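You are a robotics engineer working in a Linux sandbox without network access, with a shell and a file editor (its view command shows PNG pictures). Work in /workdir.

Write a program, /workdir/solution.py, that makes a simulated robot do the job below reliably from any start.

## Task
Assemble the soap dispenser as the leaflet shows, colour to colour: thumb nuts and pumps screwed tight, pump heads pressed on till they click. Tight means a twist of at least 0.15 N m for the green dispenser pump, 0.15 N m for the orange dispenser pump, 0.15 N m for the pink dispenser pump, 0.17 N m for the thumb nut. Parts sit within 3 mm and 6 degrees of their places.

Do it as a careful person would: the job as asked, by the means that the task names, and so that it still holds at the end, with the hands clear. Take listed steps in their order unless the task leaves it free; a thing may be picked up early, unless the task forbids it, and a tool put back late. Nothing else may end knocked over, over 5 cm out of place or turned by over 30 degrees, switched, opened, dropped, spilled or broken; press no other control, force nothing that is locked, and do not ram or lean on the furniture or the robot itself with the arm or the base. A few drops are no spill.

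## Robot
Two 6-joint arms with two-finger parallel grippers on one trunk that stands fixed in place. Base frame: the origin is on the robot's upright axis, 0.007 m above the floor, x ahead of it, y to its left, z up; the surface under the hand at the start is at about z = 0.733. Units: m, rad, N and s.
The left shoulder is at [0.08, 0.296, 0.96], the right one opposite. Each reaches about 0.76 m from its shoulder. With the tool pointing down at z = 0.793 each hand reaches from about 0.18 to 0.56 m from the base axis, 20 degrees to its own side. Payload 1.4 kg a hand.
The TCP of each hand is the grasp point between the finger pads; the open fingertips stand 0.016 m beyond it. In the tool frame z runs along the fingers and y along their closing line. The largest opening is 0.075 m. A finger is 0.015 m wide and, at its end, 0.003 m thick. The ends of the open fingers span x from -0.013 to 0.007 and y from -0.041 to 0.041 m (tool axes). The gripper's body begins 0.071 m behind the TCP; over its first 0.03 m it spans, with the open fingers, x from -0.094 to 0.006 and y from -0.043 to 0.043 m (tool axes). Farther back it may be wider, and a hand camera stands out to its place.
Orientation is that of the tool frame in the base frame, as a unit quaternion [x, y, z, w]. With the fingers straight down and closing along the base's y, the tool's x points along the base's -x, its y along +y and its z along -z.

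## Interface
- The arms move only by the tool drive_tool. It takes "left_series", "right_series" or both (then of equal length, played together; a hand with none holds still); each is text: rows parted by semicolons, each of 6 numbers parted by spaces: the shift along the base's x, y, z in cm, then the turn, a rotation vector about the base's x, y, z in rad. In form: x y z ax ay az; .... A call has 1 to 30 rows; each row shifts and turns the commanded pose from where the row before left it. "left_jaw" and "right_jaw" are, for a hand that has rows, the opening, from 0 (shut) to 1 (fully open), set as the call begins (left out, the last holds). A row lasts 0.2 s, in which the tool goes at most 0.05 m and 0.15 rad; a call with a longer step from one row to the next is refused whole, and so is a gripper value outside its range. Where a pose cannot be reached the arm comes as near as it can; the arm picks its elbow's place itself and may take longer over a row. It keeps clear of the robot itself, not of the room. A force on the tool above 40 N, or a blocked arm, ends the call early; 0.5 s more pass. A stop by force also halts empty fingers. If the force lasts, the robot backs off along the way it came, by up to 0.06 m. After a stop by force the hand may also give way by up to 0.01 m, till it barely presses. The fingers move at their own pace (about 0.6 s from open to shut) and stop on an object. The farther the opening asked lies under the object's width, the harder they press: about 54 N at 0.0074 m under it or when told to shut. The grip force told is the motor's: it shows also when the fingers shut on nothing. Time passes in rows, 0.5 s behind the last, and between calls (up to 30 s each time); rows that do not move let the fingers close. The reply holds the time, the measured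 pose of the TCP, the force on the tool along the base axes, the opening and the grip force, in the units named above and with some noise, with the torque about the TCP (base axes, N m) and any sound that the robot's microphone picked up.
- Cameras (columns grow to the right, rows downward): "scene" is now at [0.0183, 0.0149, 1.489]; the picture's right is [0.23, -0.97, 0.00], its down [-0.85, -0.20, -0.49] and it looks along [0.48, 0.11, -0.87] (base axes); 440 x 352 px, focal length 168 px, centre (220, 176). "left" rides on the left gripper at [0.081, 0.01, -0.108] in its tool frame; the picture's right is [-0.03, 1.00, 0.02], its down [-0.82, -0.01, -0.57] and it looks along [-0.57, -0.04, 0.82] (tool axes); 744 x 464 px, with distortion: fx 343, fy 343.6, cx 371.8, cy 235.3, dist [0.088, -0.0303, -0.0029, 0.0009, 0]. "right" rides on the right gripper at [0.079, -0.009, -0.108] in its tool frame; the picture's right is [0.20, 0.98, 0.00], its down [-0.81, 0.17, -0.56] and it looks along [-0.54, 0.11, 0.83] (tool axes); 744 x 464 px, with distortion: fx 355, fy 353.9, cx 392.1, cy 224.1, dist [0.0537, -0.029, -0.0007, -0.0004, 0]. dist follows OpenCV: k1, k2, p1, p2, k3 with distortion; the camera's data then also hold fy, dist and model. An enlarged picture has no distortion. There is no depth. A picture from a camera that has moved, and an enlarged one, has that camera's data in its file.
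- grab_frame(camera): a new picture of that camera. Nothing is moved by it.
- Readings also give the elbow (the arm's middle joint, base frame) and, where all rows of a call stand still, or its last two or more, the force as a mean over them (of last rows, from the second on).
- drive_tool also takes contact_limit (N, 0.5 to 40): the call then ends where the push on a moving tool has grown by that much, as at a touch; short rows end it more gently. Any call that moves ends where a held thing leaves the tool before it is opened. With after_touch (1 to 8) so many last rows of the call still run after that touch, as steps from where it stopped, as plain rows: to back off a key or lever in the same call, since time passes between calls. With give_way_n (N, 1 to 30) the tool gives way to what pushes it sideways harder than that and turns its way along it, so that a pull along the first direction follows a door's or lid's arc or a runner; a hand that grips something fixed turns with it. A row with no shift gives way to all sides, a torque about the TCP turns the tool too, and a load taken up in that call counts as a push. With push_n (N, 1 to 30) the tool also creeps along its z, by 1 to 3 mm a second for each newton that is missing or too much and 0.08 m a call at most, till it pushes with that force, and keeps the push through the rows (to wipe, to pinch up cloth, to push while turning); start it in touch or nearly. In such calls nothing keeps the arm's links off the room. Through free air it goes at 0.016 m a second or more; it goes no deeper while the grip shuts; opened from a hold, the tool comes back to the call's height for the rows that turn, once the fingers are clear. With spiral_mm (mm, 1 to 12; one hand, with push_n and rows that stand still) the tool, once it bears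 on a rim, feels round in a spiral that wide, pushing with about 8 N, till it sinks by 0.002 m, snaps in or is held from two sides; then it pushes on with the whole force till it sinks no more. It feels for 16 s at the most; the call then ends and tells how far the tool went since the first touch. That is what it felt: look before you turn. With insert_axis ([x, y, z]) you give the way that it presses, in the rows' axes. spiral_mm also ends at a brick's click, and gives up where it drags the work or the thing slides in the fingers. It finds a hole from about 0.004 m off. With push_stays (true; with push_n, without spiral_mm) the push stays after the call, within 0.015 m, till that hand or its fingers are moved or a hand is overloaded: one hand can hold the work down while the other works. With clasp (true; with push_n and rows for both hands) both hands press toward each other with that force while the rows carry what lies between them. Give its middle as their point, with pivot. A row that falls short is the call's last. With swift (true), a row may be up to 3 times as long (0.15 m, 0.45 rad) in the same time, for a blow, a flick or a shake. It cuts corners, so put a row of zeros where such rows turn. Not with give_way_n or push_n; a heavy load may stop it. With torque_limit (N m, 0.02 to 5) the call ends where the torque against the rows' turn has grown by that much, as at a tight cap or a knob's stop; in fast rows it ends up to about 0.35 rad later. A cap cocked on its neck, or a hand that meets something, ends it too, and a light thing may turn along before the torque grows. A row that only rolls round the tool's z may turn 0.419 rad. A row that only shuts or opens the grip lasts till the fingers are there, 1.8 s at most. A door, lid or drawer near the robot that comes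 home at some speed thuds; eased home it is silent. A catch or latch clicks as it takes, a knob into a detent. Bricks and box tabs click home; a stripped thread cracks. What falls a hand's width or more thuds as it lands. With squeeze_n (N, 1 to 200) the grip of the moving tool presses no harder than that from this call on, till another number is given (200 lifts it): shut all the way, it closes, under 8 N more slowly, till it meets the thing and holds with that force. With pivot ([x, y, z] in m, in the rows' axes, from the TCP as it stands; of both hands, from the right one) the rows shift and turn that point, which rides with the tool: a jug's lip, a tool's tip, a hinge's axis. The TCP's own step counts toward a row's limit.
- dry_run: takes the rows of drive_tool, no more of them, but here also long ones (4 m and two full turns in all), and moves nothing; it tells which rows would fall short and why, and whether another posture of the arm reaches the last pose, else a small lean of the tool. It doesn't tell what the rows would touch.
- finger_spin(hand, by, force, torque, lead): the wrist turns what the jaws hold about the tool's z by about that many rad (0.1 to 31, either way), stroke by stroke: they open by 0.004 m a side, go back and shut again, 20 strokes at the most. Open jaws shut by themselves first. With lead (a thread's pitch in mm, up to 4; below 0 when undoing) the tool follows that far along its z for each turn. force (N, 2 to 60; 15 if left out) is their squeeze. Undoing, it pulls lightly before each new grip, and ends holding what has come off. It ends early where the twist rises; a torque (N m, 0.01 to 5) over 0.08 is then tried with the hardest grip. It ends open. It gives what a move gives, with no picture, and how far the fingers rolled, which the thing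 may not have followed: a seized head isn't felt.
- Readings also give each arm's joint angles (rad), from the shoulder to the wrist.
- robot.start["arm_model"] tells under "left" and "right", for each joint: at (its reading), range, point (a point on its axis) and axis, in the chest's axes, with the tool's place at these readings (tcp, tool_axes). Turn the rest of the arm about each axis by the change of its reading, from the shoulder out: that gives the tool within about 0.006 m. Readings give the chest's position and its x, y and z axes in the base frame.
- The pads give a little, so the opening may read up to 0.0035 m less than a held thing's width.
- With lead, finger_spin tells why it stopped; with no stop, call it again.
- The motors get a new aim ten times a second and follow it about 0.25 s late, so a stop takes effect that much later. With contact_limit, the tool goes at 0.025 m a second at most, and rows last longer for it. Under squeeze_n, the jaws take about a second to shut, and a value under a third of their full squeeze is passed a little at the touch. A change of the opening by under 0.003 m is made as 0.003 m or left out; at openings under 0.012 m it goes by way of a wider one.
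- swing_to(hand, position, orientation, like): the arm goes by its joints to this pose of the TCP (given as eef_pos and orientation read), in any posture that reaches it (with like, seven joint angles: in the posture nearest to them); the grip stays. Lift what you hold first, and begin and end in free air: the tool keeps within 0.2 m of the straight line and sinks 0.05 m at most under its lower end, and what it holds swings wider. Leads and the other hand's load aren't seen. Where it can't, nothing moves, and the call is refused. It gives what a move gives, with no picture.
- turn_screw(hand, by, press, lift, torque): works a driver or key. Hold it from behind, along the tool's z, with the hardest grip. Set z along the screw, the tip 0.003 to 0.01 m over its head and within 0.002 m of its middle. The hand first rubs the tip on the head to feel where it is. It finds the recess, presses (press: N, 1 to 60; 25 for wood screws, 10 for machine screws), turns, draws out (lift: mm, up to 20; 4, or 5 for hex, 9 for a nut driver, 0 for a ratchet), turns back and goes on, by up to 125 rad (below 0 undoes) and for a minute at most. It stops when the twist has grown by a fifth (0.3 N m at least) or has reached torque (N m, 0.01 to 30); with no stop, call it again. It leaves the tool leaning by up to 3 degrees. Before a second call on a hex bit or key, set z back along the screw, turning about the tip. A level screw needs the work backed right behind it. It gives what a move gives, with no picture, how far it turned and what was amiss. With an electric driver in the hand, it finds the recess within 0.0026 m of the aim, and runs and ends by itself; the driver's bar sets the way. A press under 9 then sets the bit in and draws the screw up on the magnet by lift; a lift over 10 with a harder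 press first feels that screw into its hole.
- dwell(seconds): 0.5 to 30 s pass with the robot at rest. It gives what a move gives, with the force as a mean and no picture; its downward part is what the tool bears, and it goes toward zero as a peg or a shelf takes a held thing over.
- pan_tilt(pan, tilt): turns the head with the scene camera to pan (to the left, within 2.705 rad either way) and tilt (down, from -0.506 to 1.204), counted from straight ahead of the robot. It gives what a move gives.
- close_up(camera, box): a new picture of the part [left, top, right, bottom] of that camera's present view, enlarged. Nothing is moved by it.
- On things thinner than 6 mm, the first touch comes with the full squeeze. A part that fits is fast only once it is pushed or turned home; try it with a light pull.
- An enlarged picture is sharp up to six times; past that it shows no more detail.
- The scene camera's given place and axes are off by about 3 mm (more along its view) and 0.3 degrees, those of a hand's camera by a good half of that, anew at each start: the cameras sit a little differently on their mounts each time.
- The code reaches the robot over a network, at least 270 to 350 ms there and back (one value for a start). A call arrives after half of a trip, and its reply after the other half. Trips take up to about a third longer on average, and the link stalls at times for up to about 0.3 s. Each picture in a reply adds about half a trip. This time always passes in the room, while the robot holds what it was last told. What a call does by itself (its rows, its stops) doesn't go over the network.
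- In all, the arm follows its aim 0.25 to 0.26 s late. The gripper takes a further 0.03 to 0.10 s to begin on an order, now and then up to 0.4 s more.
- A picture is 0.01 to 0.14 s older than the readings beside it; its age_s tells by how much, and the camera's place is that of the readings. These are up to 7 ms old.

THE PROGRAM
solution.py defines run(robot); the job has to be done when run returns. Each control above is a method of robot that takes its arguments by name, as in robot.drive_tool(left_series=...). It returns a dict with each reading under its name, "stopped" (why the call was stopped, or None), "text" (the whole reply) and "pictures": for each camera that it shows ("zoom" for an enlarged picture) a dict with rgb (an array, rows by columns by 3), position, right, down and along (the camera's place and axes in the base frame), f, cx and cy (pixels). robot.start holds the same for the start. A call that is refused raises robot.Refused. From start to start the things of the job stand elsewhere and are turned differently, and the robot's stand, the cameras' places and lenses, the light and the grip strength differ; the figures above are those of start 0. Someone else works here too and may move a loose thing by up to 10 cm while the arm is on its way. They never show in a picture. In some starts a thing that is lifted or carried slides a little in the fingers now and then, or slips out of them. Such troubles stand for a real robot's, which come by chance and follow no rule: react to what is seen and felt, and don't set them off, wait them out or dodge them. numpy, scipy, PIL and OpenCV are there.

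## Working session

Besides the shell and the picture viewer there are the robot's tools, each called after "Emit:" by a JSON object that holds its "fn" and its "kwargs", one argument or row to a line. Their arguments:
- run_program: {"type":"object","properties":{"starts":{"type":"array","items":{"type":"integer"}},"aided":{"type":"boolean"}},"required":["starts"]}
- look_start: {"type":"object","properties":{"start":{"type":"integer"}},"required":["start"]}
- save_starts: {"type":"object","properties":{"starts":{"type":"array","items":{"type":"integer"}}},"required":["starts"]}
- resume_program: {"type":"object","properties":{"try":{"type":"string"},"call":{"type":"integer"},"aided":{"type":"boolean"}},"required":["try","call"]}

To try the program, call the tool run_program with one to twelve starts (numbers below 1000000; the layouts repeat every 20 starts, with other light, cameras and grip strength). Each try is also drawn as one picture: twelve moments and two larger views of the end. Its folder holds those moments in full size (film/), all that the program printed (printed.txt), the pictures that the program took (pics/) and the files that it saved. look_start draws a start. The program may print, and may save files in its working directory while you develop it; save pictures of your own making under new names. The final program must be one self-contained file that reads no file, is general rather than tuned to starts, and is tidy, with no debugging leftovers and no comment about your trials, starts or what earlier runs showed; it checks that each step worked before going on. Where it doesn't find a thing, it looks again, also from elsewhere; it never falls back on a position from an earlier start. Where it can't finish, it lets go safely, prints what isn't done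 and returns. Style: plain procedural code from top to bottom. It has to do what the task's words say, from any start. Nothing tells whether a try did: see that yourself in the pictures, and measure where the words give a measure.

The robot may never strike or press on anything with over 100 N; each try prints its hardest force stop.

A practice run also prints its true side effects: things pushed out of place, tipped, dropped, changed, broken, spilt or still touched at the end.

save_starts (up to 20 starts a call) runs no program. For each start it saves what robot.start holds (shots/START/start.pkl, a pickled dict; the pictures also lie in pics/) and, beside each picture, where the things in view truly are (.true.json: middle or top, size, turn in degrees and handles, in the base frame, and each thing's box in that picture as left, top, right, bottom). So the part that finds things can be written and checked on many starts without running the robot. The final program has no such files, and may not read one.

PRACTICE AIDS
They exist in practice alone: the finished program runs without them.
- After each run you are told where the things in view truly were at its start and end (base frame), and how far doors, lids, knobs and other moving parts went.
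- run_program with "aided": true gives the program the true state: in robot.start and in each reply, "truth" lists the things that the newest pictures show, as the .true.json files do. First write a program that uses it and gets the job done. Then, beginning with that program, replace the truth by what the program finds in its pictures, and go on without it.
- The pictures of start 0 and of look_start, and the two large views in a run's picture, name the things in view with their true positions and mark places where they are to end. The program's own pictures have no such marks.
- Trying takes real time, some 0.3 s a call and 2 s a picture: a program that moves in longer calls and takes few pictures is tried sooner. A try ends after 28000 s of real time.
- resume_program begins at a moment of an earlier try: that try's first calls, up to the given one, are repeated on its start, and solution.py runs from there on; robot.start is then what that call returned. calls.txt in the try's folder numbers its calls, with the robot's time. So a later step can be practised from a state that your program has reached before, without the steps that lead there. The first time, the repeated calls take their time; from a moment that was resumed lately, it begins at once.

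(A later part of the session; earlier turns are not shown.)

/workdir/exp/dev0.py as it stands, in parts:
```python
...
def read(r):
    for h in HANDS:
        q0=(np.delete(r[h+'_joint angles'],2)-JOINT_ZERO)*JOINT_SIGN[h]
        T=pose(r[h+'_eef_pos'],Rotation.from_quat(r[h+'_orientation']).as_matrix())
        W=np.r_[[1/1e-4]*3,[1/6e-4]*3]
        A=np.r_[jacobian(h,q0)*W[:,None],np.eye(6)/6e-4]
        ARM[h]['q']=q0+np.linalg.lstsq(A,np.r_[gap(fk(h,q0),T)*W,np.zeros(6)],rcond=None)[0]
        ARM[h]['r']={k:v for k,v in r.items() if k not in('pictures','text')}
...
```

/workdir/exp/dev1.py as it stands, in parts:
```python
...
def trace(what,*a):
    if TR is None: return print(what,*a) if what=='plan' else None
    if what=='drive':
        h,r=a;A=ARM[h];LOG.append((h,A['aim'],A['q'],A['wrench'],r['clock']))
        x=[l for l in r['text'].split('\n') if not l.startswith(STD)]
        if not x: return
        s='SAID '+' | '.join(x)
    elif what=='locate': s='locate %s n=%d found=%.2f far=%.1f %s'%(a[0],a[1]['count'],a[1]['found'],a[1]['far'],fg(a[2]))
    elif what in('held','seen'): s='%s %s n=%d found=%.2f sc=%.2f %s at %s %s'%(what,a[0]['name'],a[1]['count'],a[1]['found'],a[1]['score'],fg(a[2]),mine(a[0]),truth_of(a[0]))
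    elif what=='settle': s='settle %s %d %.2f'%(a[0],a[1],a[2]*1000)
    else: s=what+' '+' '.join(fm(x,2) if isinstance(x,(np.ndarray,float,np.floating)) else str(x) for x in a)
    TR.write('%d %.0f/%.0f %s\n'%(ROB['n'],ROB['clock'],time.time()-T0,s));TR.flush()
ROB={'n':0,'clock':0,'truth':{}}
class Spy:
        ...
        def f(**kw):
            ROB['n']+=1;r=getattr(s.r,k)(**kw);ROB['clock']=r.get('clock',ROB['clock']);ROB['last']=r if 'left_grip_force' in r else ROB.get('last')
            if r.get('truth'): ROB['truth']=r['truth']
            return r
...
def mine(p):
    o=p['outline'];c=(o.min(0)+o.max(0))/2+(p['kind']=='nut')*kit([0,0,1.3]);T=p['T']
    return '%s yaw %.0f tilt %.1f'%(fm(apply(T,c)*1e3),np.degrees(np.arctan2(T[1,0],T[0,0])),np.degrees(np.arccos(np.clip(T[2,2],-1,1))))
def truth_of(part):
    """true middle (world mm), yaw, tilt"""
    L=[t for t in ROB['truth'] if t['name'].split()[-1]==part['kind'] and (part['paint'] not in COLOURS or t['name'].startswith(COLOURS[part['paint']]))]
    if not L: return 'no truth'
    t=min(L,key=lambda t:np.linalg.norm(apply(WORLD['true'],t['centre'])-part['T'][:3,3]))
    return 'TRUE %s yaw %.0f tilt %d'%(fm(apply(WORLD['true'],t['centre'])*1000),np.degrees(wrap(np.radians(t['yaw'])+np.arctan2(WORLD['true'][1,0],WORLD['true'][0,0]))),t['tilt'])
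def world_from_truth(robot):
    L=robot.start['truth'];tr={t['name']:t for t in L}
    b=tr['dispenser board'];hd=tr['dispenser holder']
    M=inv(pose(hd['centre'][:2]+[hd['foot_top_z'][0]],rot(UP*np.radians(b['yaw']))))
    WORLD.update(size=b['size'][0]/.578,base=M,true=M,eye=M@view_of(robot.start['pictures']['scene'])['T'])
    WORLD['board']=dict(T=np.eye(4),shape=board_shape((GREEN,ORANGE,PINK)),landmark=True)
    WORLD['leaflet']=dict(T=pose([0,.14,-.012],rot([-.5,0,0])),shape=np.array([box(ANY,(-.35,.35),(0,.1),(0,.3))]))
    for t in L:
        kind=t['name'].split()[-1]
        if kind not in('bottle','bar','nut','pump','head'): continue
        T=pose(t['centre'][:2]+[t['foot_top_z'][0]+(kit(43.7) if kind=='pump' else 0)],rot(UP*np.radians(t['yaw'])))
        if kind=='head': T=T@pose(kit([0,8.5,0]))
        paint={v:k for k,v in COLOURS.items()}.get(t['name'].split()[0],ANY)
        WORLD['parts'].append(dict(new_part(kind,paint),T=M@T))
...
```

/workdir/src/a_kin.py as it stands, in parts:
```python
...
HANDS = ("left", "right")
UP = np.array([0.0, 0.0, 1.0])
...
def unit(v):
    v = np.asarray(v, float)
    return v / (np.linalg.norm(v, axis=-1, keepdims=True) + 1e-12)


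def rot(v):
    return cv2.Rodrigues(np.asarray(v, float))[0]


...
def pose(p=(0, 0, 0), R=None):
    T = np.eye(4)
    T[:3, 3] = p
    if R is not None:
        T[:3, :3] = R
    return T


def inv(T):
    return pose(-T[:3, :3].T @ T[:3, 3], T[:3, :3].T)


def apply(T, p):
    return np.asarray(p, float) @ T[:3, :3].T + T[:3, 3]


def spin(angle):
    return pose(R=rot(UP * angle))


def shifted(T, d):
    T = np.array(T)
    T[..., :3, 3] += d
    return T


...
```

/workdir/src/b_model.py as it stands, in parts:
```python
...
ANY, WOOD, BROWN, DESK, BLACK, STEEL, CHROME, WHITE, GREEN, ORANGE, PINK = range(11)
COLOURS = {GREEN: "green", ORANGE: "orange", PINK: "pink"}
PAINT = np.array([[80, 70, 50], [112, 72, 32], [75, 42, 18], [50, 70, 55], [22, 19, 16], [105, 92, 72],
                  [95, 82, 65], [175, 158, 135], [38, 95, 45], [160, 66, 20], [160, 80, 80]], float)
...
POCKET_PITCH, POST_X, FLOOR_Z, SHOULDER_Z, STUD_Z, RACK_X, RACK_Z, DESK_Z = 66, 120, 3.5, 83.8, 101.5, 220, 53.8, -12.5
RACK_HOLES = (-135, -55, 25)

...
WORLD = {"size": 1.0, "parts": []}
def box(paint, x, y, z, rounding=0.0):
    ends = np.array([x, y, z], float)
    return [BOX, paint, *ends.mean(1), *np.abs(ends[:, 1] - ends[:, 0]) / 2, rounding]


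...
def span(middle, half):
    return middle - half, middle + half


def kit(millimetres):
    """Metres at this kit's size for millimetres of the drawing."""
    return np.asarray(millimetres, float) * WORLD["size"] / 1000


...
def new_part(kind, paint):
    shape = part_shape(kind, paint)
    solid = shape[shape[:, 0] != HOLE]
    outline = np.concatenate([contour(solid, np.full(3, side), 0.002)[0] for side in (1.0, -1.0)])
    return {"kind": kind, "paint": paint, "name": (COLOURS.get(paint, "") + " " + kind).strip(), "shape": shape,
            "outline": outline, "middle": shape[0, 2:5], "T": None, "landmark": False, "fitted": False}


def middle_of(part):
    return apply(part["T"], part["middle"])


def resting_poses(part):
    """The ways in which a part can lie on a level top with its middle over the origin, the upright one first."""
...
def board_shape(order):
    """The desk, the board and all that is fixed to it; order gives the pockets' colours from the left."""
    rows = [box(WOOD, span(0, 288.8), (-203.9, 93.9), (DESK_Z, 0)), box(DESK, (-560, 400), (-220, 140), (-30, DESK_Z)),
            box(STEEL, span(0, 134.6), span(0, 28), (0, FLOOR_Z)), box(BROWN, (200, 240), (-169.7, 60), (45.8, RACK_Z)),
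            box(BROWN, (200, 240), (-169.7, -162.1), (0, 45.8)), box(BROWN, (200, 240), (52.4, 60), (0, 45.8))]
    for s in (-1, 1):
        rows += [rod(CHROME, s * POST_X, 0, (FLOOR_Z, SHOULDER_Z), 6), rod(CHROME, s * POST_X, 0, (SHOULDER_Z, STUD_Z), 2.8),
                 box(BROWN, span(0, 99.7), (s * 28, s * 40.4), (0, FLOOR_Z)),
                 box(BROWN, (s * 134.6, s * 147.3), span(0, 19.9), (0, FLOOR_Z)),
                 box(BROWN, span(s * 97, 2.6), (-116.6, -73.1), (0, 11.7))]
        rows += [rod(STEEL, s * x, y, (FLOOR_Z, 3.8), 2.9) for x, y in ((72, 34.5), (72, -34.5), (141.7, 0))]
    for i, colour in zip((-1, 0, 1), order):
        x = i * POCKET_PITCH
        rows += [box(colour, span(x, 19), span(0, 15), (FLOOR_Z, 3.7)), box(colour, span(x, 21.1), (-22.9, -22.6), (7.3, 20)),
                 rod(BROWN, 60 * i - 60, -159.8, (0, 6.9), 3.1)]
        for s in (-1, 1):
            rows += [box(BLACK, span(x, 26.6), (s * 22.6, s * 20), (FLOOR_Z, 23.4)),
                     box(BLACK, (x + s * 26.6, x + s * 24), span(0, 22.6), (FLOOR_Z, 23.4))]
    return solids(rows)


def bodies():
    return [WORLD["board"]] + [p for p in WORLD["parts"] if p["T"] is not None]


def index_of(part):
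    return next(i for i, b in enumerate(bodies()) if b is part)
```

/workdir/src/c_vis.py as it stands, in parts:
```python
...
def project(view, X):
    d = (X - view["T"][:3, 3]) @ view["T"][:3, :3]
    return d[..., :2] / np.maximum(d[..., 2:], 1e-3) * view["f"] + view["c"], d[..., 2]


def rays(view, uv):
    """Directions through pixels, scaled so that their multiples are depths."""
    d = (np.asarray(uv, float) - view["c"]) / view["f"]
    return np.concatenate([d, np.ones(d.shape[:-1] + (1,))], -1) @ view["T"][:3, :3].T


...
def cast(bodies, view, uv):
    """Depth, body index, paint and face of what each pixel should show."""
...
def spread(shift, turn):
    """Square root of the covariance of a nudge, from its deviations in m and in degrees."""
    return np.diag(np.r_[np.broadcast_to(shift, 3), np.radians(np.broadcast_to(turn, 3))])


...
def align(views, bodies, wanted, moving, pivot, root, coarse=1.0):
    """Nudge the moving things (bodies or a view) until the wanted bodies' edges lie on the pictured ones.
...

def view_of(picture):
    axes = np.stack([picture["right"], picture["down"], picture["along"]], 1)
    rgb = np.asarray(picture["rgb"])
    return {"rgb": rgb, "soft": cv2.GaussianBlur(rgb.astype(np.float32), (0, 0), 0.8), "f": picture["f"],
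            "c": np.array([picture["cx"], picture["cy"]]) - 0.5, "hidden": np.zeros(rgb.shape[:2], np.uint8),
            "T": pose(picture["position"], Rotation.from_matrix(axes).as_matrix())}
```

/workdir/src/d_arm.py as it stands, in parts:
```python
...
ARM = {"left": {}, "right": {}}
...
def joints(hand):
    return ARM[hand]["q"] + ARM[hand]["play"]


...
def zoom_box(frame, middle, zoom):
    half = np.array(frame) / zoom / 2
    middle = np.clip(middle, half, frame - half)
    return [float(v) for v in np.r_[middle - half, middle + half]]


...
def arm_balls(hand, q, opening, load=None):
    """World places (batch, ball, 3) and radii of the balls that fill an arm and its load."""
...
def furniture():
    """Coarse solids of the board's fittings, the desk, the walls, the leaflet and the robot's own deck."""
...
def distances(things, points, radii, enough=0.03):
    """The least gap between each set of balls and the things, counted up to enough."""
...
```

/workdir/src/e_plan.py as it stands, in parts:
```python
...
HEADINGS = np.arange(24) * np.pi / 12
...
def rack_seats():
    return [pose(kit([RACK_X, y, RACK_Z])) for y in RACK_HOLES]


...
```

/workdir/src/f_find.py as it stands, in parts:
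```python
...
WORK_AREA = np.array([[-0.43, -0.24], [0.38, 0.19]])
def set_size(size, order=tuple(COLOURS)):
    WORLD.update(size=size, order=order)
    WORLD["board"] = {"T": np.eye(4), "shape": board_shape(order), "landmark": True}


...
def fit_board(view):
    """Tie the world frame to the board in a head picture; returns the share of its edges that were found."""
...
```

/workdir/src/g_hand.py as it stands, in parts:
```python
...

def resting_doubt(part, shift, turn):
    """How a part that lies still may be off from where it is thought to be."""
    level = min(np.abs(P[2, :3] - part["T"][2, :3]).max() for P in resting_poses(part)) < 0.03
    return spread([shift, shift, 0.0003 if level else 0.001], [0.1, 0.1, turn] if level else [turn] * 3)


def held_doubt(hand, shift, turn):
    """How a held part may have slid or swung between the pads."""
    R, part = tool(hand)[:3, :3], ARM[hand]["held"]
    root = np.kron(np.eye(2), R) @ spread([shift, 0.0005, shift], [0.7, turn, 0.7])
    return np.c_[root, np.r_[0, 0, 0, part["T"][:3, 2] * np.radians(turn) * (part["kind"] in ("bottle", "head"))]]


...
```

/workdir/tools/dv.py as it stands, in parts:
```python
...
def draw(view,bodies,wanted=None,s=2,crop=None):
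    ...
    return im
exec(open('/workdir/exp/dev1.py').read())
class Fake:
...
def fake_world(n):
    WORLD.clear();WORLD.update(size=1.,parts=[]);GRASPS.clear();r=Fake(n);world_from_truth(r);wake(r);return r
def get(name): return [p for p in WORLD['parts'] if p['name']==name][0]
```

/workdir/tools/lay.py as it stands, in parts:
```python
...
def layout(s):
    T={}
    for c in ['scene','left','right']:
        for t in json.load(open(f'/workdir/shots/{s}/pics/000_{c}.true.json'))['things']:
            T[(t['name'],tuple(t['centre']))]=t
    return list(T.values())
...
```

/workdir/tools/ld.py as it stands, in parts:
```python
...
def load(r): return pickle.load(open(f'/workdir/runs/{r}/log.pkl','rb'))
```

View /tmp/m.png

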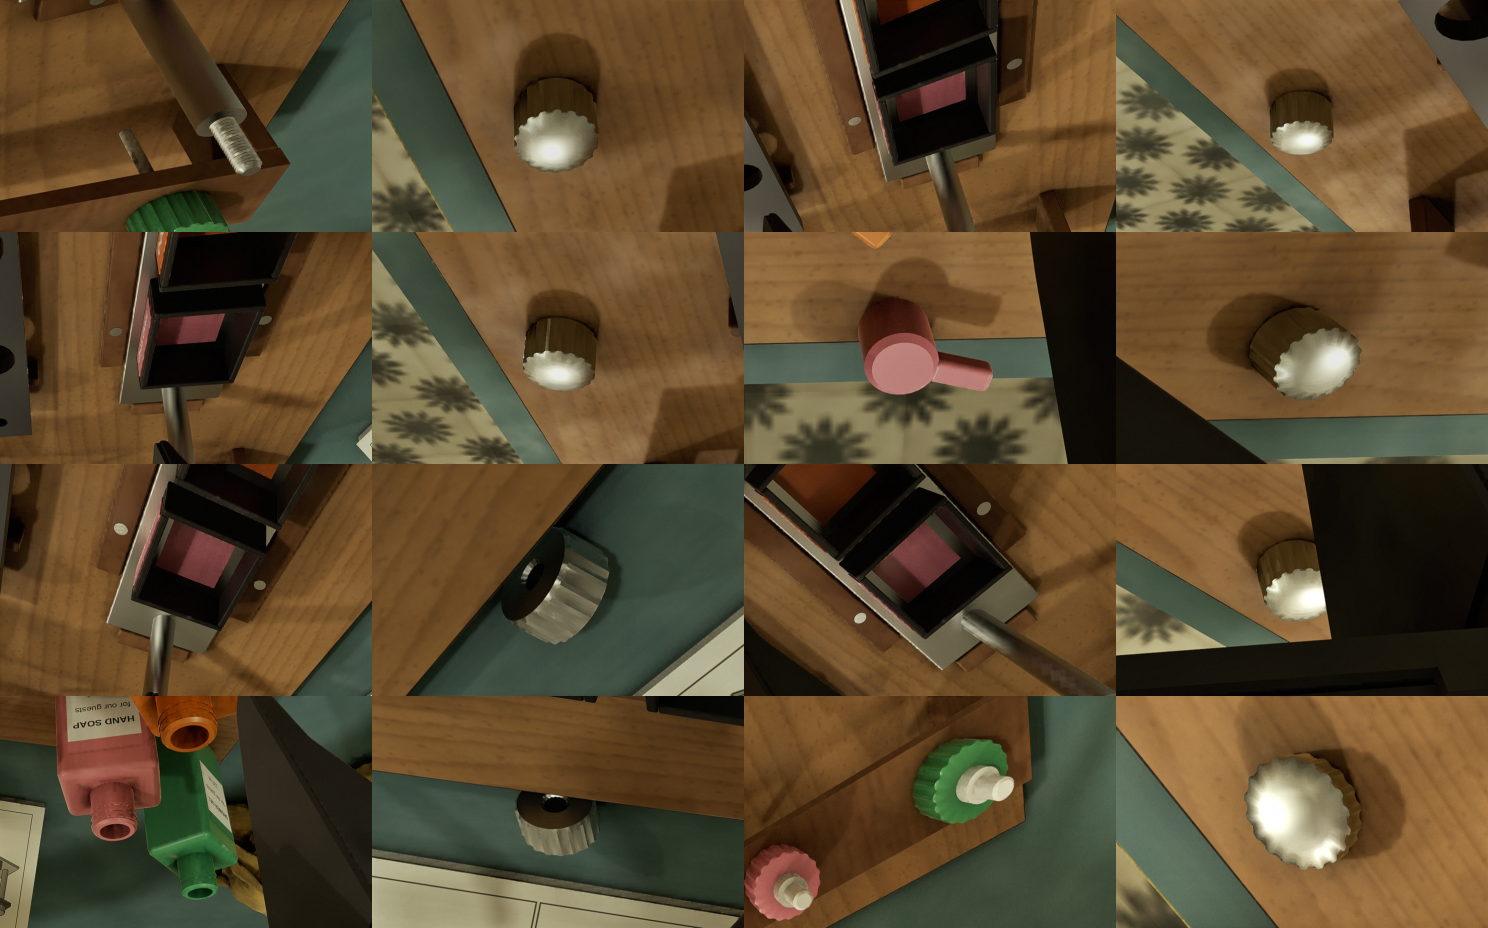

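```bash
cd /workdir; python3 - <<'E'
s=open('src/b_model.py').read()
s=s.replace("box(DESK, (-560, 400), (-220, 140), (-30, DESK_Z))","box(DESK, (-560, 420), (-232, 220), (-30, DESK_Z))")
s=s.replace('''"outline": outline, "middle": shape[0, 2:5], "T": None, "landmark": False, "fitted": False}''','''"outline": outline, "middle": shape[0, 2:5], "radius": np.linalg.norm(outline - shape[0, 2:5], axis=1).max(),
            "T": None, "last": None, "sure": False, "landmark": False, "fitted": False}''')
open('src/b_model.py','w').write(s)
s=open('exp/dev1.py').read()
s=s.replace("paint={v:k for k,v in COLOURS.items()}.get(t['name'].split()[0],ANY)","paint={v:k for k,v in COLOURS.items()}.get(t['name'].split()[0],BLACK if kind=='bar' else CHROME)")
open('exp/dev1.py','w').write(s)
E
cat >> src/f_find.py <<'E'


def head_picture(robot, middle, zoom):
    reply = robot.close_up(camera="scene", box=zoom_box(WORLD["lens"]["hidden"].shape[::-1], middle, zoom))
    return view_of(reply["pictures"]["zoom"])


def hide_robot(view):
    deck = apply(WORLD["base"], [[x, y, 0.85] for x, y in ((0, -0.5), (0.158, -0.5), (0.158, 0.5), (0, 0.5))])
    cv2.fillConvexPoly(view["hidden"], np.clip(project(view, deck)[0], -2e4, 2e4).astype(np.int32), 1)
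    for hand in HANDS:
        points, radii = arm_balls(hand, joints(hand)[None], ARM[hand]["opening"])
        for uv, depth, radius in zip(*project(view, points[0]), radii):
            if depth > 0.15:
                cv2.circle(view["hidden"], uv.astype(int).tolist(), int(view["f"] * (radius + 0.005) / depth), 1, -1)


def overview(robot):
    """The work area as the head camera sees it, pieced together from enlarged pictures."""
    lens = dict(WORLD["lens"], T=WORLD["eye"])
    zoom, frame = min(6.0, 1120 / lens["f"]), np.array(lens["hidden"].shape[::-1])
    points = np.stack(np.meshgrid(*np.linspace(*WORK_AREA, 40).T, [-0.01, 0.03]), -1).reshape(-1, 3)
    uv = np.clip(project(lens, points[apply(inv(WORLD["base"]), points)[:, 0] > 0.18])[0], 0, frame - 1) * zoom
    corner, pitch = uv.min(0), frame - 6
    size = np.ptp(uv, axis=0).astype(int)
    centre = lens["c"] * zoom - corner
    rgb, covered = np.zeros((*size[::-1], 3), np.uint8), np.zeros(size[::-1], np.uint8)
    tiles, counts = np.unique((uv - corner) // pitch, axis=0, return_counts=True)
    for tile in tiles[counts > 25]:
        piece = head_picture(robot, (corner + (tile + 0.5) * pitch) / zoom + 0.5, zoom)
        scale = lens["f"] * zoom / piece["f"]
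        for source, canvas in ((piece["rgb"], rgb), (1 - piece["hidden"], covered)):
            cv2.warpAffine(source, np.c_[np.eye(2) * scale, centre - scale * piece["c"]], size.tolist(), canvas,
                           borderMode=cv2.BORDER_TRANSPARENT)
    view = dict(lens, rgb=rgb, soft=softened(rgb), f=lens["f"] * zoom, c=centre, hidden=cv2.dilate(1 - covered, np.ones((7, 7))))
    hide_robot(view)
    return view


def fit_leaflet(view):
    """Find the leaning sheet behind the board by its white rim."""
    lean = pose(R=rot([-0.47, 0, 0]))
    rim = [[(x, 0.006), (x, -0.008)] for x in np.linspace(-0.19, 0.19, 24)]
    rim += [[(side * 0.197, z), (side * 0.223, z)] for side in (-1, 1) for z in np.linspace(0.02, 0.2, 10)]
    rim = np.insert(rim, 1, 0, axis=2)
    feet = np.stack(np.meshgrid(np.arange(-0.25, 0.25, 0.006), np.arange(0.1, 0.26, 0.003), kit(DESK_Z)), -1).reshape(-1, 3)
    whiteness, fits = np.log(view["soft"].min(2) + 10), []
    for yaw in np.radians(np.arange(-15, 16, 1.5)):
        uv = project(view, feet[:, None] + apply(spin(yaw) @ lean, rim).reshape(-1, 3))[0]
        seen = cv2.remap(whiteness, uv.astype(np.float32), None, cv2.INTER_LINEAR, borderMode=cv2.BORDER_REPLICATE)
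        score = np.minimum(seen[:, ::2] - seen[:, 1::2], 0.9).mean(1)
        fits.append((score.max(), pose(feet[score.argmax()]) @ spin(yaw) @ lean))
    WORLD["leaflet"] = {"T": max(fits, key=lambda fit: fit[0])[1],
                        "shape": np.array([box(WHITE, span(0, 0.222), (-0.003, 0.08), (-0.005, 0.31))])}


# ---------------------------------------------------------------- finding the parts

# Redness, yellowness and lightness (logarithms) of each paint against the board's wood.
TONES = [(WOOD, 0, 0, -0.1), (BROWN, 0.16, 0.05, -0.7), (DESK, -0.52, -0.3, -0.5), (CHROME, -0.28, -0.36, 0.1),
         (BLACK, -0.26, -0.4, -1.3), (GREEN, -0.9, 0.1, -0.5), (ORANGE, 0.42, 0.42, 0.1), (PINK, 0.27, -0.54, 0),
         (ANY, -0.2, 0.35, 0), (ANY, 1.4, 0, -0.3)]
TONE_WEIGHTS = np.array([1, 0.6, 0.22], np.float32)


def sort_pixels(view):
    """Note for every second pixel which paint it looks like, and what the fixed things would show there."""
    shown = view["hidden"][::2, ::2] == 0
    uv = np.argwhere(shown)[:, ::-1] * 2
    depth, _, paint, face = np.concatenate([cast([WORLD["board"], WORLD["leaflet"]], view, some)
                                            for some in np.array_split(uv, 12)], 1)
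    red, green, blue = np.log(view["soft"][::2, ::2][shown] + 6).T
    tone = np.c_[red - green, green - blue, (red + green) / 2]
    wood = (paint == WOOD) & (face == 2)
    tone -= np.median(np.r_[tone[wood], np.tile([0.37, 0.57, 4.58], (400, 1))], 0)
    table = np.array(TONES, np.float32)
    nearest = np.argmin([(((tone - row[1:]) * TONE_WEIGHTS) ** 2).sum(1) for row in table], 0)
    view.update(shown=shown, pixels=uv, depth=depth, looks=table[nearest, 0], bright=tone[:, 2] > 0.5,
                paint=np.where((paint == WOOD) & ~wood, ANY, paint))


def as_map(view, values):
    plane = np.zeros(view["shown"].shape, np.float32)
    plane[view["shown"]] = values
    return plane


def weigh_pixels(view, part):
    """Mark the pixels that speak for a part (its colour, with nothing else to account for it) and those against it."""
    if "looks" not in view:
        sort_pixels(view)
    depth, _, paint, _ = cast([p for p in bodies()[1:] if p is not part], view, view["pixels"])
    paint = np.where(depth < view["depth"], paint, view["paint"])
    expected = paint == part["paint"]
    if part["paint"] not in COLOURS:
        expected = ~np.isin(paint, (WOOD, DESK, BROWN)) & ~(np.isin(paint, (BLACK, STEEL)) & view["bright"])
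    alike = as_map(view, view["looks"] == part["paint"])
    view.update(signs=alike * (1 - cv2.dilate(as_map(view, expected), np.ones((3, 3)))), against=view["shown"] - alike,
                nearest=as_map(view, np.minimum(depth, view["depth"])))


def on_level(view, uv, height):
    eye, ray = view["T"][:3, 3], rays(view, uv)
    return eye + ray * (height - eye[2]) / np.minimum(ray[..., 2:], -0.01)


def sightings(view, part):
    """The middles of the few largest patches that may show the part."""
    solid = cv2.morphologyEx(view["signs"], cv2.MORPH_OPEN, np.ones((2, 2)))
    count, labels = cv2.connectedComponents(cv2.dilate(solid, np.ones((5, 5))).astype(np.uint8))
    rows, columns = np.nonzero(solid)
    area = np.bincount(labels[rows, columns], minlength=count) + 1e-9
    uv = 2 * np.stack([np.bincount(labels[rows, columns], a, count) / area for a in (columns, rows)], 1)
    places = on_level(view, uv, part["radius"] / 2)
    area *= (2 * project(view, places)[1] / view["f"]) ** 2
    area *= ((places[:, :2] > WORK_AREA[0] - 0.03) & (places[:, :2] < WORK_AREA[1] + 0.03)).all(1)
    return [uv[i] for i in np.argsort(-area)[:5] if area[i] > max(0.08 * area.max(), 0.003 * part["radius"])]


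def lattice(middle, cell, half):
    return middle + cell * np.dstack(np.meshgrid(*[np.arange(-half, half + 1)] * 2))


def sketch(view, part, T, uv):
    """Which of these pixels would show the part's colour; chrome looks grey where it mirrors the ceiling."""
    depth, _, paint, face = cast([dict(part, T=T)], view, uv.reshape(-1, 2))
    shows = paint == part["paint"]
    if part["paint"] == CHROME:
        ray = rays(view, uv.reshape(-1, 2))
        normal = np.where(face[:, None] == 2, UP, unit(apply(inv(T), view["T"][:3, 3] + ray * depth[:, None]) * [1, 1, 0]))
        normal = normal @ T[:3, :3].T
        shows &= (face < 3) & (ray[:, 2] - 2 * (ray * normal).sum(1) * normal[:, 2] > 0.1)
    return shows.reshape(uv.shape[:2]).astype(np.float32)


def votes(view, uv, depth):
    """Pixels for (1) and against (-1) a part at this depth; those that a nearer thing covers don't count."""
    signs, against, nearest = (cv2.remap(view[key], (uv / 2).astype(np.float32), None, cv2.INTER_LINEAR)
                               for key in ("signs", "against", "nearest"))
    return signs - against * np.where(nearest > depth, 1, 0.15).astype(np.float32)


def coverage(view, part):
    """The area, against a usual one, by which the part's outline holds more pixels for it than against it."""
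    middle, depth = project(view, middle_of(part))
    uv = lattice(middle, part["radius"] * view["f"] / depth / 24, 28)
    usual = 4 * np.prod(np.sort(part["shape"][0, 5:8])[1:])
    return (sketch(view, part, part["T"], uv) * votes(view, uv, depth - 0.015)).sum() * (part["radius"] / 24) ** 2 / usual


def tops_under(part, view, uv):
    """The heights of the level tops on which a part may lie that is seen at this pixel."""
    tops = [(DESK_Z, -900, 900, -900, 900), (0, -289, 289, -204, 94), (FLOOR_Z, -147, 147, -40, 40), (RACK_Z, 200, 240, -170, 60)]
    tops += [(11.7, -35, 35, -117, -73)] * (part["kind"] == "bar")
    tops += [(BAR_TOP, -135, 135, -17, 17)] * any(p["kind"] == "bar" and p["fitted"] for p in WORLD["parts"])
    heights = []
    for height, left, right, front, back in kit(tops):
        x, y, _ = on_level(view, uv, height + 0.7 * part["middle"][2])
        inside = min(x - left, right - x, y - front, back - y)
        heights += [height] * int(inside > -0.004 - 0.5 * part["middle"][2])
        if height == 0 and inside > 0.012 + part["middle"][2]:
            del heights[0]
    return heights


def ways_to_lie(part, view, uv):
    """Poses over the origin in which a part seen at this pixel may lie: on a top, or leaning on the board's rim."""
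    poses = []
    for P in resting_poses(part):
        standing = abs(P[2, 2]) > 0.99
        turns = {"nut": [0], "bottle": HEADINGS[:12], "bar": HEADINGS / 2}.get(part["kind"] * int(standing), HEADINGS)
        poses += [spin(a) @ P for a in turns]
    ways = [shifted(P, height * UP) for height in tops_under(part, view, uv) for P in poses]
    x, y, _ = on_level(view, uv, 0.005)
    rims = np.array([x, y, -x, -y]) - kit([289, 94, 289, 204])
    if -0.008 < rims.max() < part["radius"] + 0.005:
        steep = min(np.arcsin(kit(-DESK_Z) / part["radius"] / 1.4), 0.65)
        for P in poses if part["kind"] != "nut" else poses[:1] + poses[1:-1:3] + poses[-1:]:
            R = rot(rot(UP * rims.argmax() * np.pi / 2)[:, 1] * steep) @ P[:3, :3]
            ways.append(pose(-np.r_[(R @ part["middle"])[:2], (part["outline"] @ R[2]).min() - kit(DESK_Z)], R))
    return ways


def likely_poses(view, part, middle):
    """The poses whose outlines best cover the part's colour round a pixel."""
    found = []
    for P in ways_to_lie(part, view, middle):
        height = apply(P, part["middle"])[2]
        place = on_level(view, middle, height)
        depth = project(view, place)[1]
        if 0.05 < depth < 1.5:
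            cell = part["radius"] * view["f"] / depth / 16
            outline = sketch(view, part, shifted(P, place * [1, 1, 0]), lattice(middle, cell, 18))
            scores = cv2.matchTemplate(votes(view, lattice(middle, cell, 32), depth - 0.015), outline, cv2.TM_CCORR)
            _, score, _, shift = cv2.minMaxLoc(scores)
            found.append((score * cell ** 2, shifted(P, on_level(view, middle + cell * (np.array(shift) - 14), height) * [1, 1, 0])))
    found.sort(key=lambda f: -f[0])
    kept = []
    for score, T in found:
        alike = [K for K in kept if np.abs(K[2] - T[2]).max() < 0.002]
        if score > 0.7 * found[0][0] and len(alike) < 3 and all(np.abs(K - T).max() > 0.3 for K in alike):
            kept.append(T)
    return kept[:10]


def lies_level(part, T):
    return T[2, 2] > 0.999 or min(np.abs(P[2, :3] - T[2, :3]).max() for P in resting_poses(part)) < 0.03


def resting_doubt(part, shift, turn):
    """How a part that lies still may be off from where it is thought to be."""
    if lies_level(part, part["T"]):
        return without_spin(part, spread([shift, shift, 0.0003], [0.1, 0.1, turn]))
    return without_spin(part, spread([shift, shift, 0.0012], turn))


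def without_spin(part, root):
    """A doubt less the turn of a round part about its own axis."""
    axis = part["T"][:3, 2] * (part["kind"] in ("nut", "pump"))
    return np.r_[root[:3], root[3:] - np.outer(axis, axis @ root[3:])]


def judge(views, part, T, root=None):
    """Fit the part to the views, beginning at pose T: its merit, the share of edges found and the fitted pose."""
    part["T"] = T
    root = resting_doubt(part, 0.0012 + part["radius"] / 40, 6) if root is None else root
    fit = align(views, bodies(), [index_of(part)], [part], middle_of(part), root)
    things = furniture()[:1] + [p for p in bodies()[1:] if p is not part]
    buried = -distances(things, apply(part["T"], part["outline"][None, ::5]), 0.0, 0.001)[0]
    merit = np.mean([coverage(view, part) for view in views]) + 2 * fit["score"] * min(1, fit["count"] / 25)
    return merit - 0.06 * (not lies_level(part, T)) - min(30 * max(buried - 0.003, 0), 0.15), fit["found"], part["T"]


def recognise(views, part, near=None):
    """Find a part in the views, or near a place in them, and note its pose. False if it isn't there."""
    for view in views:
        weigh_pixels(view, part)
    known = [T for T in [part["last"]] + rack_seats() * (part["kind"] == "pump") if T is not None]
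    known = [T for T in known if max(coverage(view, dict(part, T=T)) for view in views) > 0.2]
    fits = [judge(views, part, T) for T in known]
    if near is not None or not any(merit > 1.3 and found > 0.6 for merit, found, _ in fits):
        for view in views:
            for middle in sightings(view, part) if near is None else [project(view, near)[0]]:
                fits += [judge(views, part, T) for T in likely_poses(view, part, middle)]
    merit, found, T = max(fits + [(0, 0, None)], key=lambda fit: fit[0])
    trace("recognised", part, fits)
    part.update(T=T if merit > 0.65 else None, sure=merit > 1.3 and found > 0.6 and T[2, 2] > 0.999 and part["kind"] != "nut")
    part["last"] = part["last"] if part["T"] is None else T
    return part["T"] is not None
E
python3 - <<'E'
import re
s=open('/workdir/src/c_vis.py').read()
s=s.replace('''def view_of(picture):''','''def softened(rgb):
    return cv2.GaussianBlur(rgb.astype(np.float32), (0, 0), 0.8)


def view_of(picture):''').replace('"soft": cv2.GaussianBlur(rgb.astype(np.float32), (0, 0), 0.8), "f"','"soft": softened(rgb), "f"')
open('/workdir/src/c_vis.py','w').write(s)
s=open('/workdir/src/b_model.py').read()
s=s.replace("RACK_HOLES = (-135, -55, 25)","BAR_TOP, PUMP_Z, HEAD_Z = 91.7, 92.7, 115\nRACK_HOLES = (-135, -55, 25)")
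open('/workdir/src/b_model.py','w').write(s)
s=open('/workdir/src/g_hand.py').read()
s=s[:s.index('def resting_doubt')]+s[s.index('def held_doubt'):]
open('/workdir/src/g_hand.py','w').write(s)
s=open('/workdir/exp/dev1.py').read()
s=s.replace("    if TR is None: return print(what,*a) if what=='plan' else None\n","    if TR is None and what not in ('plan','recognised'): return\n")
s=s.replace("    elif what=='settle'","""    elif what=='recognised':
        F=sorted(a[1],key=lambda f:-f[0]);F=F[:1]+[f for f in F[1:] if np.abs(f[2]-F[0][2])[:3,2].max()>.2 or np.linalg.norm((f[2]-F[0][2])[:3,3])>.004][:1]
        s='recognised %s (%d) '%(a[0]['name'],len(a[1]))+' | '.join('%.2f %.2f %s'%(f[0],f[1],mine(dict(a[0],T=f[2]))) for f in F)+(' '+truth_of(dict(a[0],T=F[0][2])) if F else '')
    elif what=='settle'""")
s=s.replace("    TR.write(","    if TR is None: return print(s)\n    TR.write(")
open('/workdir/exp/dev1.py','w').write(s)
E
cat > /tmp/a.py <<'E'
import sys; sys.path.insert(0,'/workdir/tools')
from dv import *
for n in map(int,sys.argv[1:]):
    r=fake_world(n);L,P,s=load('006_start%d'%n);ROB['truth']=layout(n)
    F=1150;cx,cy=700,450
    im=np.zeros((1000,1300,3),np.uint8)
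    for p in P[2:10]:
        k=F/p['f'];M=np.array([[k,0,cx-.5-k*(p['cx']-.5)],[0,k,cy-.5-k*(p['cy']-.5)]])
        cv2.warpAffine(p['rgb'],M,im.shape[1::-1],im,borderMode=cv2.BORDER_TRANSPARENT)
    v=view_of(dict(P[2],rgb=im,f=F,cx=cx,cy=cy));v['hidden']=cv2.dilate((im.max(2)==0).astype(np.uint8),np.ones((3,3)))*cv2.dilate(cv2.erode((im.max(2)==0).astype(np.uint8),np.ones((9,9))),np.ones((15,15)))
    import dv;dv.BOARD_HEIGHT=inv(WORLD['true'])[2,3]
    print(n,fit_board(v),WORLD['size']);set_size(WORLD['size']);v['T']=WORLD['eye']
    fit_leaflet(dict(view_of(P[1]),T=WORLD['eye']))
    WORLD['parts']=[new_part(k,c) for k,C in (('bottle',COLOURS),('bar',[BLACK]),('pump',COLOURS),('head',COLOURS),('nut',[CHROME]*2)) for c in C]
    t=time.time()
    for p in WORLD['parts']: recognise([v],p)
    print(time.time()-t)
cv2.imwrite('/tmp/m.png',draw(v,bodies()+[WORLD['leaflet']],s=1)[...,::-1])
E
python3 /tmp/a.py 2 18
```

```text
2 0.7365591397849462 1.0157954386919106
recognised green bottle (11) 1.64 0.69 [-257. 79.9 50.6] yaw 139 tilt 0.0 | 1.35 0.60 [-257. 85.7 41.7] yaw 140 tilt 0.7 TRUE [-257.9 80.9 51. ] yaw 139 tilt 0
recognised orange bottle (3) 1.33 0.68 [-192. -49.6 50.6] yaw 131 tilt 0.0 TRUE [-192.6 -50. 51. ] yaw 131 tilt 0
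recognised pink bottle (13) 1.41 0.78 [-187.4 22.4 50.7] yaw 24 tilt 0.0 | 0.69 0.44 [-189.2 17.6 50.6] yaw 115 tilt 0.0 TRUE [-188. 22.5 51. ] yaw -156 tilt 0
recognised bar (8) 1.77 0.78 [ 0. -96.3 15.9] yaw 0 tilt 0.0 | 1.36 0.64 [ 2.5 -91.5 4.1] yaw -0 tilt 0.0 TRUE [ 0.5 -96.8 16. ] yaw -180 tilt 0
recognised green pump (1) 1.45 0.86 [223.9 25.9 49.6] yaw 0 tilt 0.0 TRUE [225.5 25.6 50. ] yaw -121 tilt 0
recognised orange pump (7) 1.06 0.86 [ 224.2 -136.7 49.6] yaw -0 tilt 0.0 | 0.53 0.37 [ 238.4 -130.1 15.2] yaw 113 tilt 90.0 TRUE [ 224.9 -137.7 50. ] yaw -42 tilt 0
recognised pink pump (1) 1.66 0.84 [224.1 -55.4 49.6] yaw -0 tilt 0.0 TRUE [224.9 -56.4 50. ] yaw -116 tilt 0
recognised green head (7) 1.82 0.84 [-266.8 -81.4 10.7] yaw -17 tilt 0.0 | 1.50 0.65 [-267.7 -82. 10.7] yaw 156 tilt 180.0 TRUE [-267.9 -81.3 10. ] yaw -19 tilt 0
recognised orange head (8) 1.11 0.55 [ -75.5 -148.2 10.7] yaw 48 tilt 0.0 | 0.96 0.45 [ -74.3 -145.8 10.7] yaw -107 tilt 180.0 TRUE [ -75. -149.6 10. ] yaw 49 tilt 0
recognised pink head (20) 2.17 0.80 [ -45.2 -205. 10.7] yaw 75 tilt 0.0 | 2.07 0.85 [ -41.4 -201.8 -2. ] yaw 75 tilt 0.0 TRUE [ -44.5 -206.4 10. ] yaw 75 tilt 0
recognised nut (12) 1.19 0.67 [ 111.5 -179.7 8.1] yaw -0 tilt 0.0 | 1.01 0.52 [ 111.5 -179.7 5.5] yaw -0 tilt 180.0 TRUE [ 112.7 -180.7 8. ] yaw -160 tilt 0
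recognised nut (10) 0.86 0.75 [ -0.7 108.6 -0.6] yaw -178 tilt 90.0 | 0.86 0.88 [ -0.6 106. -0.6] yaw 1 tilt 90.0 TRUE [ -0. 110.4 -2. ] yaw 1 tilt 90
4.734657287597656
18 0.6881057268722467 0.9291655673692661
recognised green bottle (7) 1.52 0.75 [-202.7 53.1 46.3] yaw 142 tilt 0.0 | 1.25 0.74 [-200.9 57.8 38.3] yaw 142 tilt 0.9 TRUE [-202.2 51.4 47. ] yaw -38 tilt 0
recognised orange bottle (11) 1.66 0.73 [86.6 71.1 46.3] yaw 88 tilt 0.0 | 1.39 0.69 [91.5 76.3 38.3] yaw 88 tilt 1.0 TRUE [86.6 71.9 47. ] yaw 88 tilt 0
recognised pink bottle (3) 1.97 0.88 [-230.9 -160.2 46.3] yaw 152 tilt 0.0 | 1.39 0.89 [-228.5 -156.5 34.8] yaw 152 tilt 0.0 TRUE [-228.8 -161.3 47. ] yaw 153 tilt 0
recognised bar (6) 1.64 0.79 [ 0. -88. 14.6] yaw -0 tilt 0.0 | 1.41 0.68 [ 4.4 -83.4 3.7] yaw 0 tilt 0.0 TRUE [ 1.5 -87.4 15. ] yaw -180 tilt 0
recognised green pump (13) 0.93 0.55 [ 205.4 -121.7 13.9] yaw 118 tilt 90.0 | 0.76 0.26 [-306.5 -16.7 7. ] yaw -103 tilt 109.2 TRUE [ 184.9 -130.5 46. ] yaw -19 tilt 4
recognised orange pump (1) 1.42 0.79 [205. -50.6 45.4] yaw 0 tilt 0.0 TRUE [204.9 -49.7 46. ] yaw 0 tilt 0
recognised pink pump (1) 1.66 0.85 [204.9 23.8 45.4] yaw 0 tilt 0.0 TRUE [204.3 24.4 46. ] yaw 0 tilt 0
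recognised green head (20) 2.02 0.70 [-323.6 -11. -1.9] yaw 79 tilt 180.0 | 1.94 0.62 [-323.3 -13.2 -1.9] yaw -76 tilt 0.0 TRUE [-322.5 -13.2 -2. ] yaw 80 tilt 180
recognised orange head (10) 1.78 0.80 [ -96.2 -211.5 -3.2] yaw -15 tilt 90.0 | 1.26 0.47 [ -96.4 -210.3 -1.2] yaw 47 tilt 109.2 TRUE [ -93.8 -211. -4. ] yaw -19 tilt 89
recognised pink head (10) 2.26 0.90 [-145.7 -210. -1.9] yaw 78 tilt 0.0 | 1.93 0.71 [-146.2 -209. -1.9] yaw -92 tilt 180.0 TRUE [-143. -210.6 -2. ] yaw 78 tilt 0
recognised nut (14) 1.23 0.70 [ -86.7 -152.6 7.4] yaw -0 tilt 0.0 | 1.11 0.74 [ 252.7 -169.2 7.5] yaw 0 tilt 0.0 TRUE [ -85.2 -152.9 8. ] yaw -140 tilt 0
recognised nut (12) 1.11 0.74 [ 252.7 -169.2 7.5] yaw 0 tilt 0.0 | 0.96 0.57 [ 252.8 -169.3 5. ] yaw 0 tilt 180.0 TRUE [ 254.2 -166.8 8. ] yaw -163 tilt 0
4.515017509460449
```

```bash
cd /workdir; cat >> /tmp/a.py <<'E'
c=(PAINT[as_map(v,v['looks']).astype(int)]*1.4).astype(np.uint8);c[as_map(v,v['looks'])==CHROME]=220;c[as_map(v,v['looks'])==ANY]=(200,200,0);c[~v['shown']]=0;c[as_map(v,v['looks'])==ORANGE]=(255,120,0)
cv2.imwrite('/tmp/m.png',np.hstack([cv2.resize(draw(v,[WORLD['leaflet']],s=1),None,fx=.5,fy=.5,interpolation=cv2.INTER_AREA),c])[:450,:,::-1])
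E
python3 /tmp/a.py 2 >/dev/null
```

```text
(no output)
```

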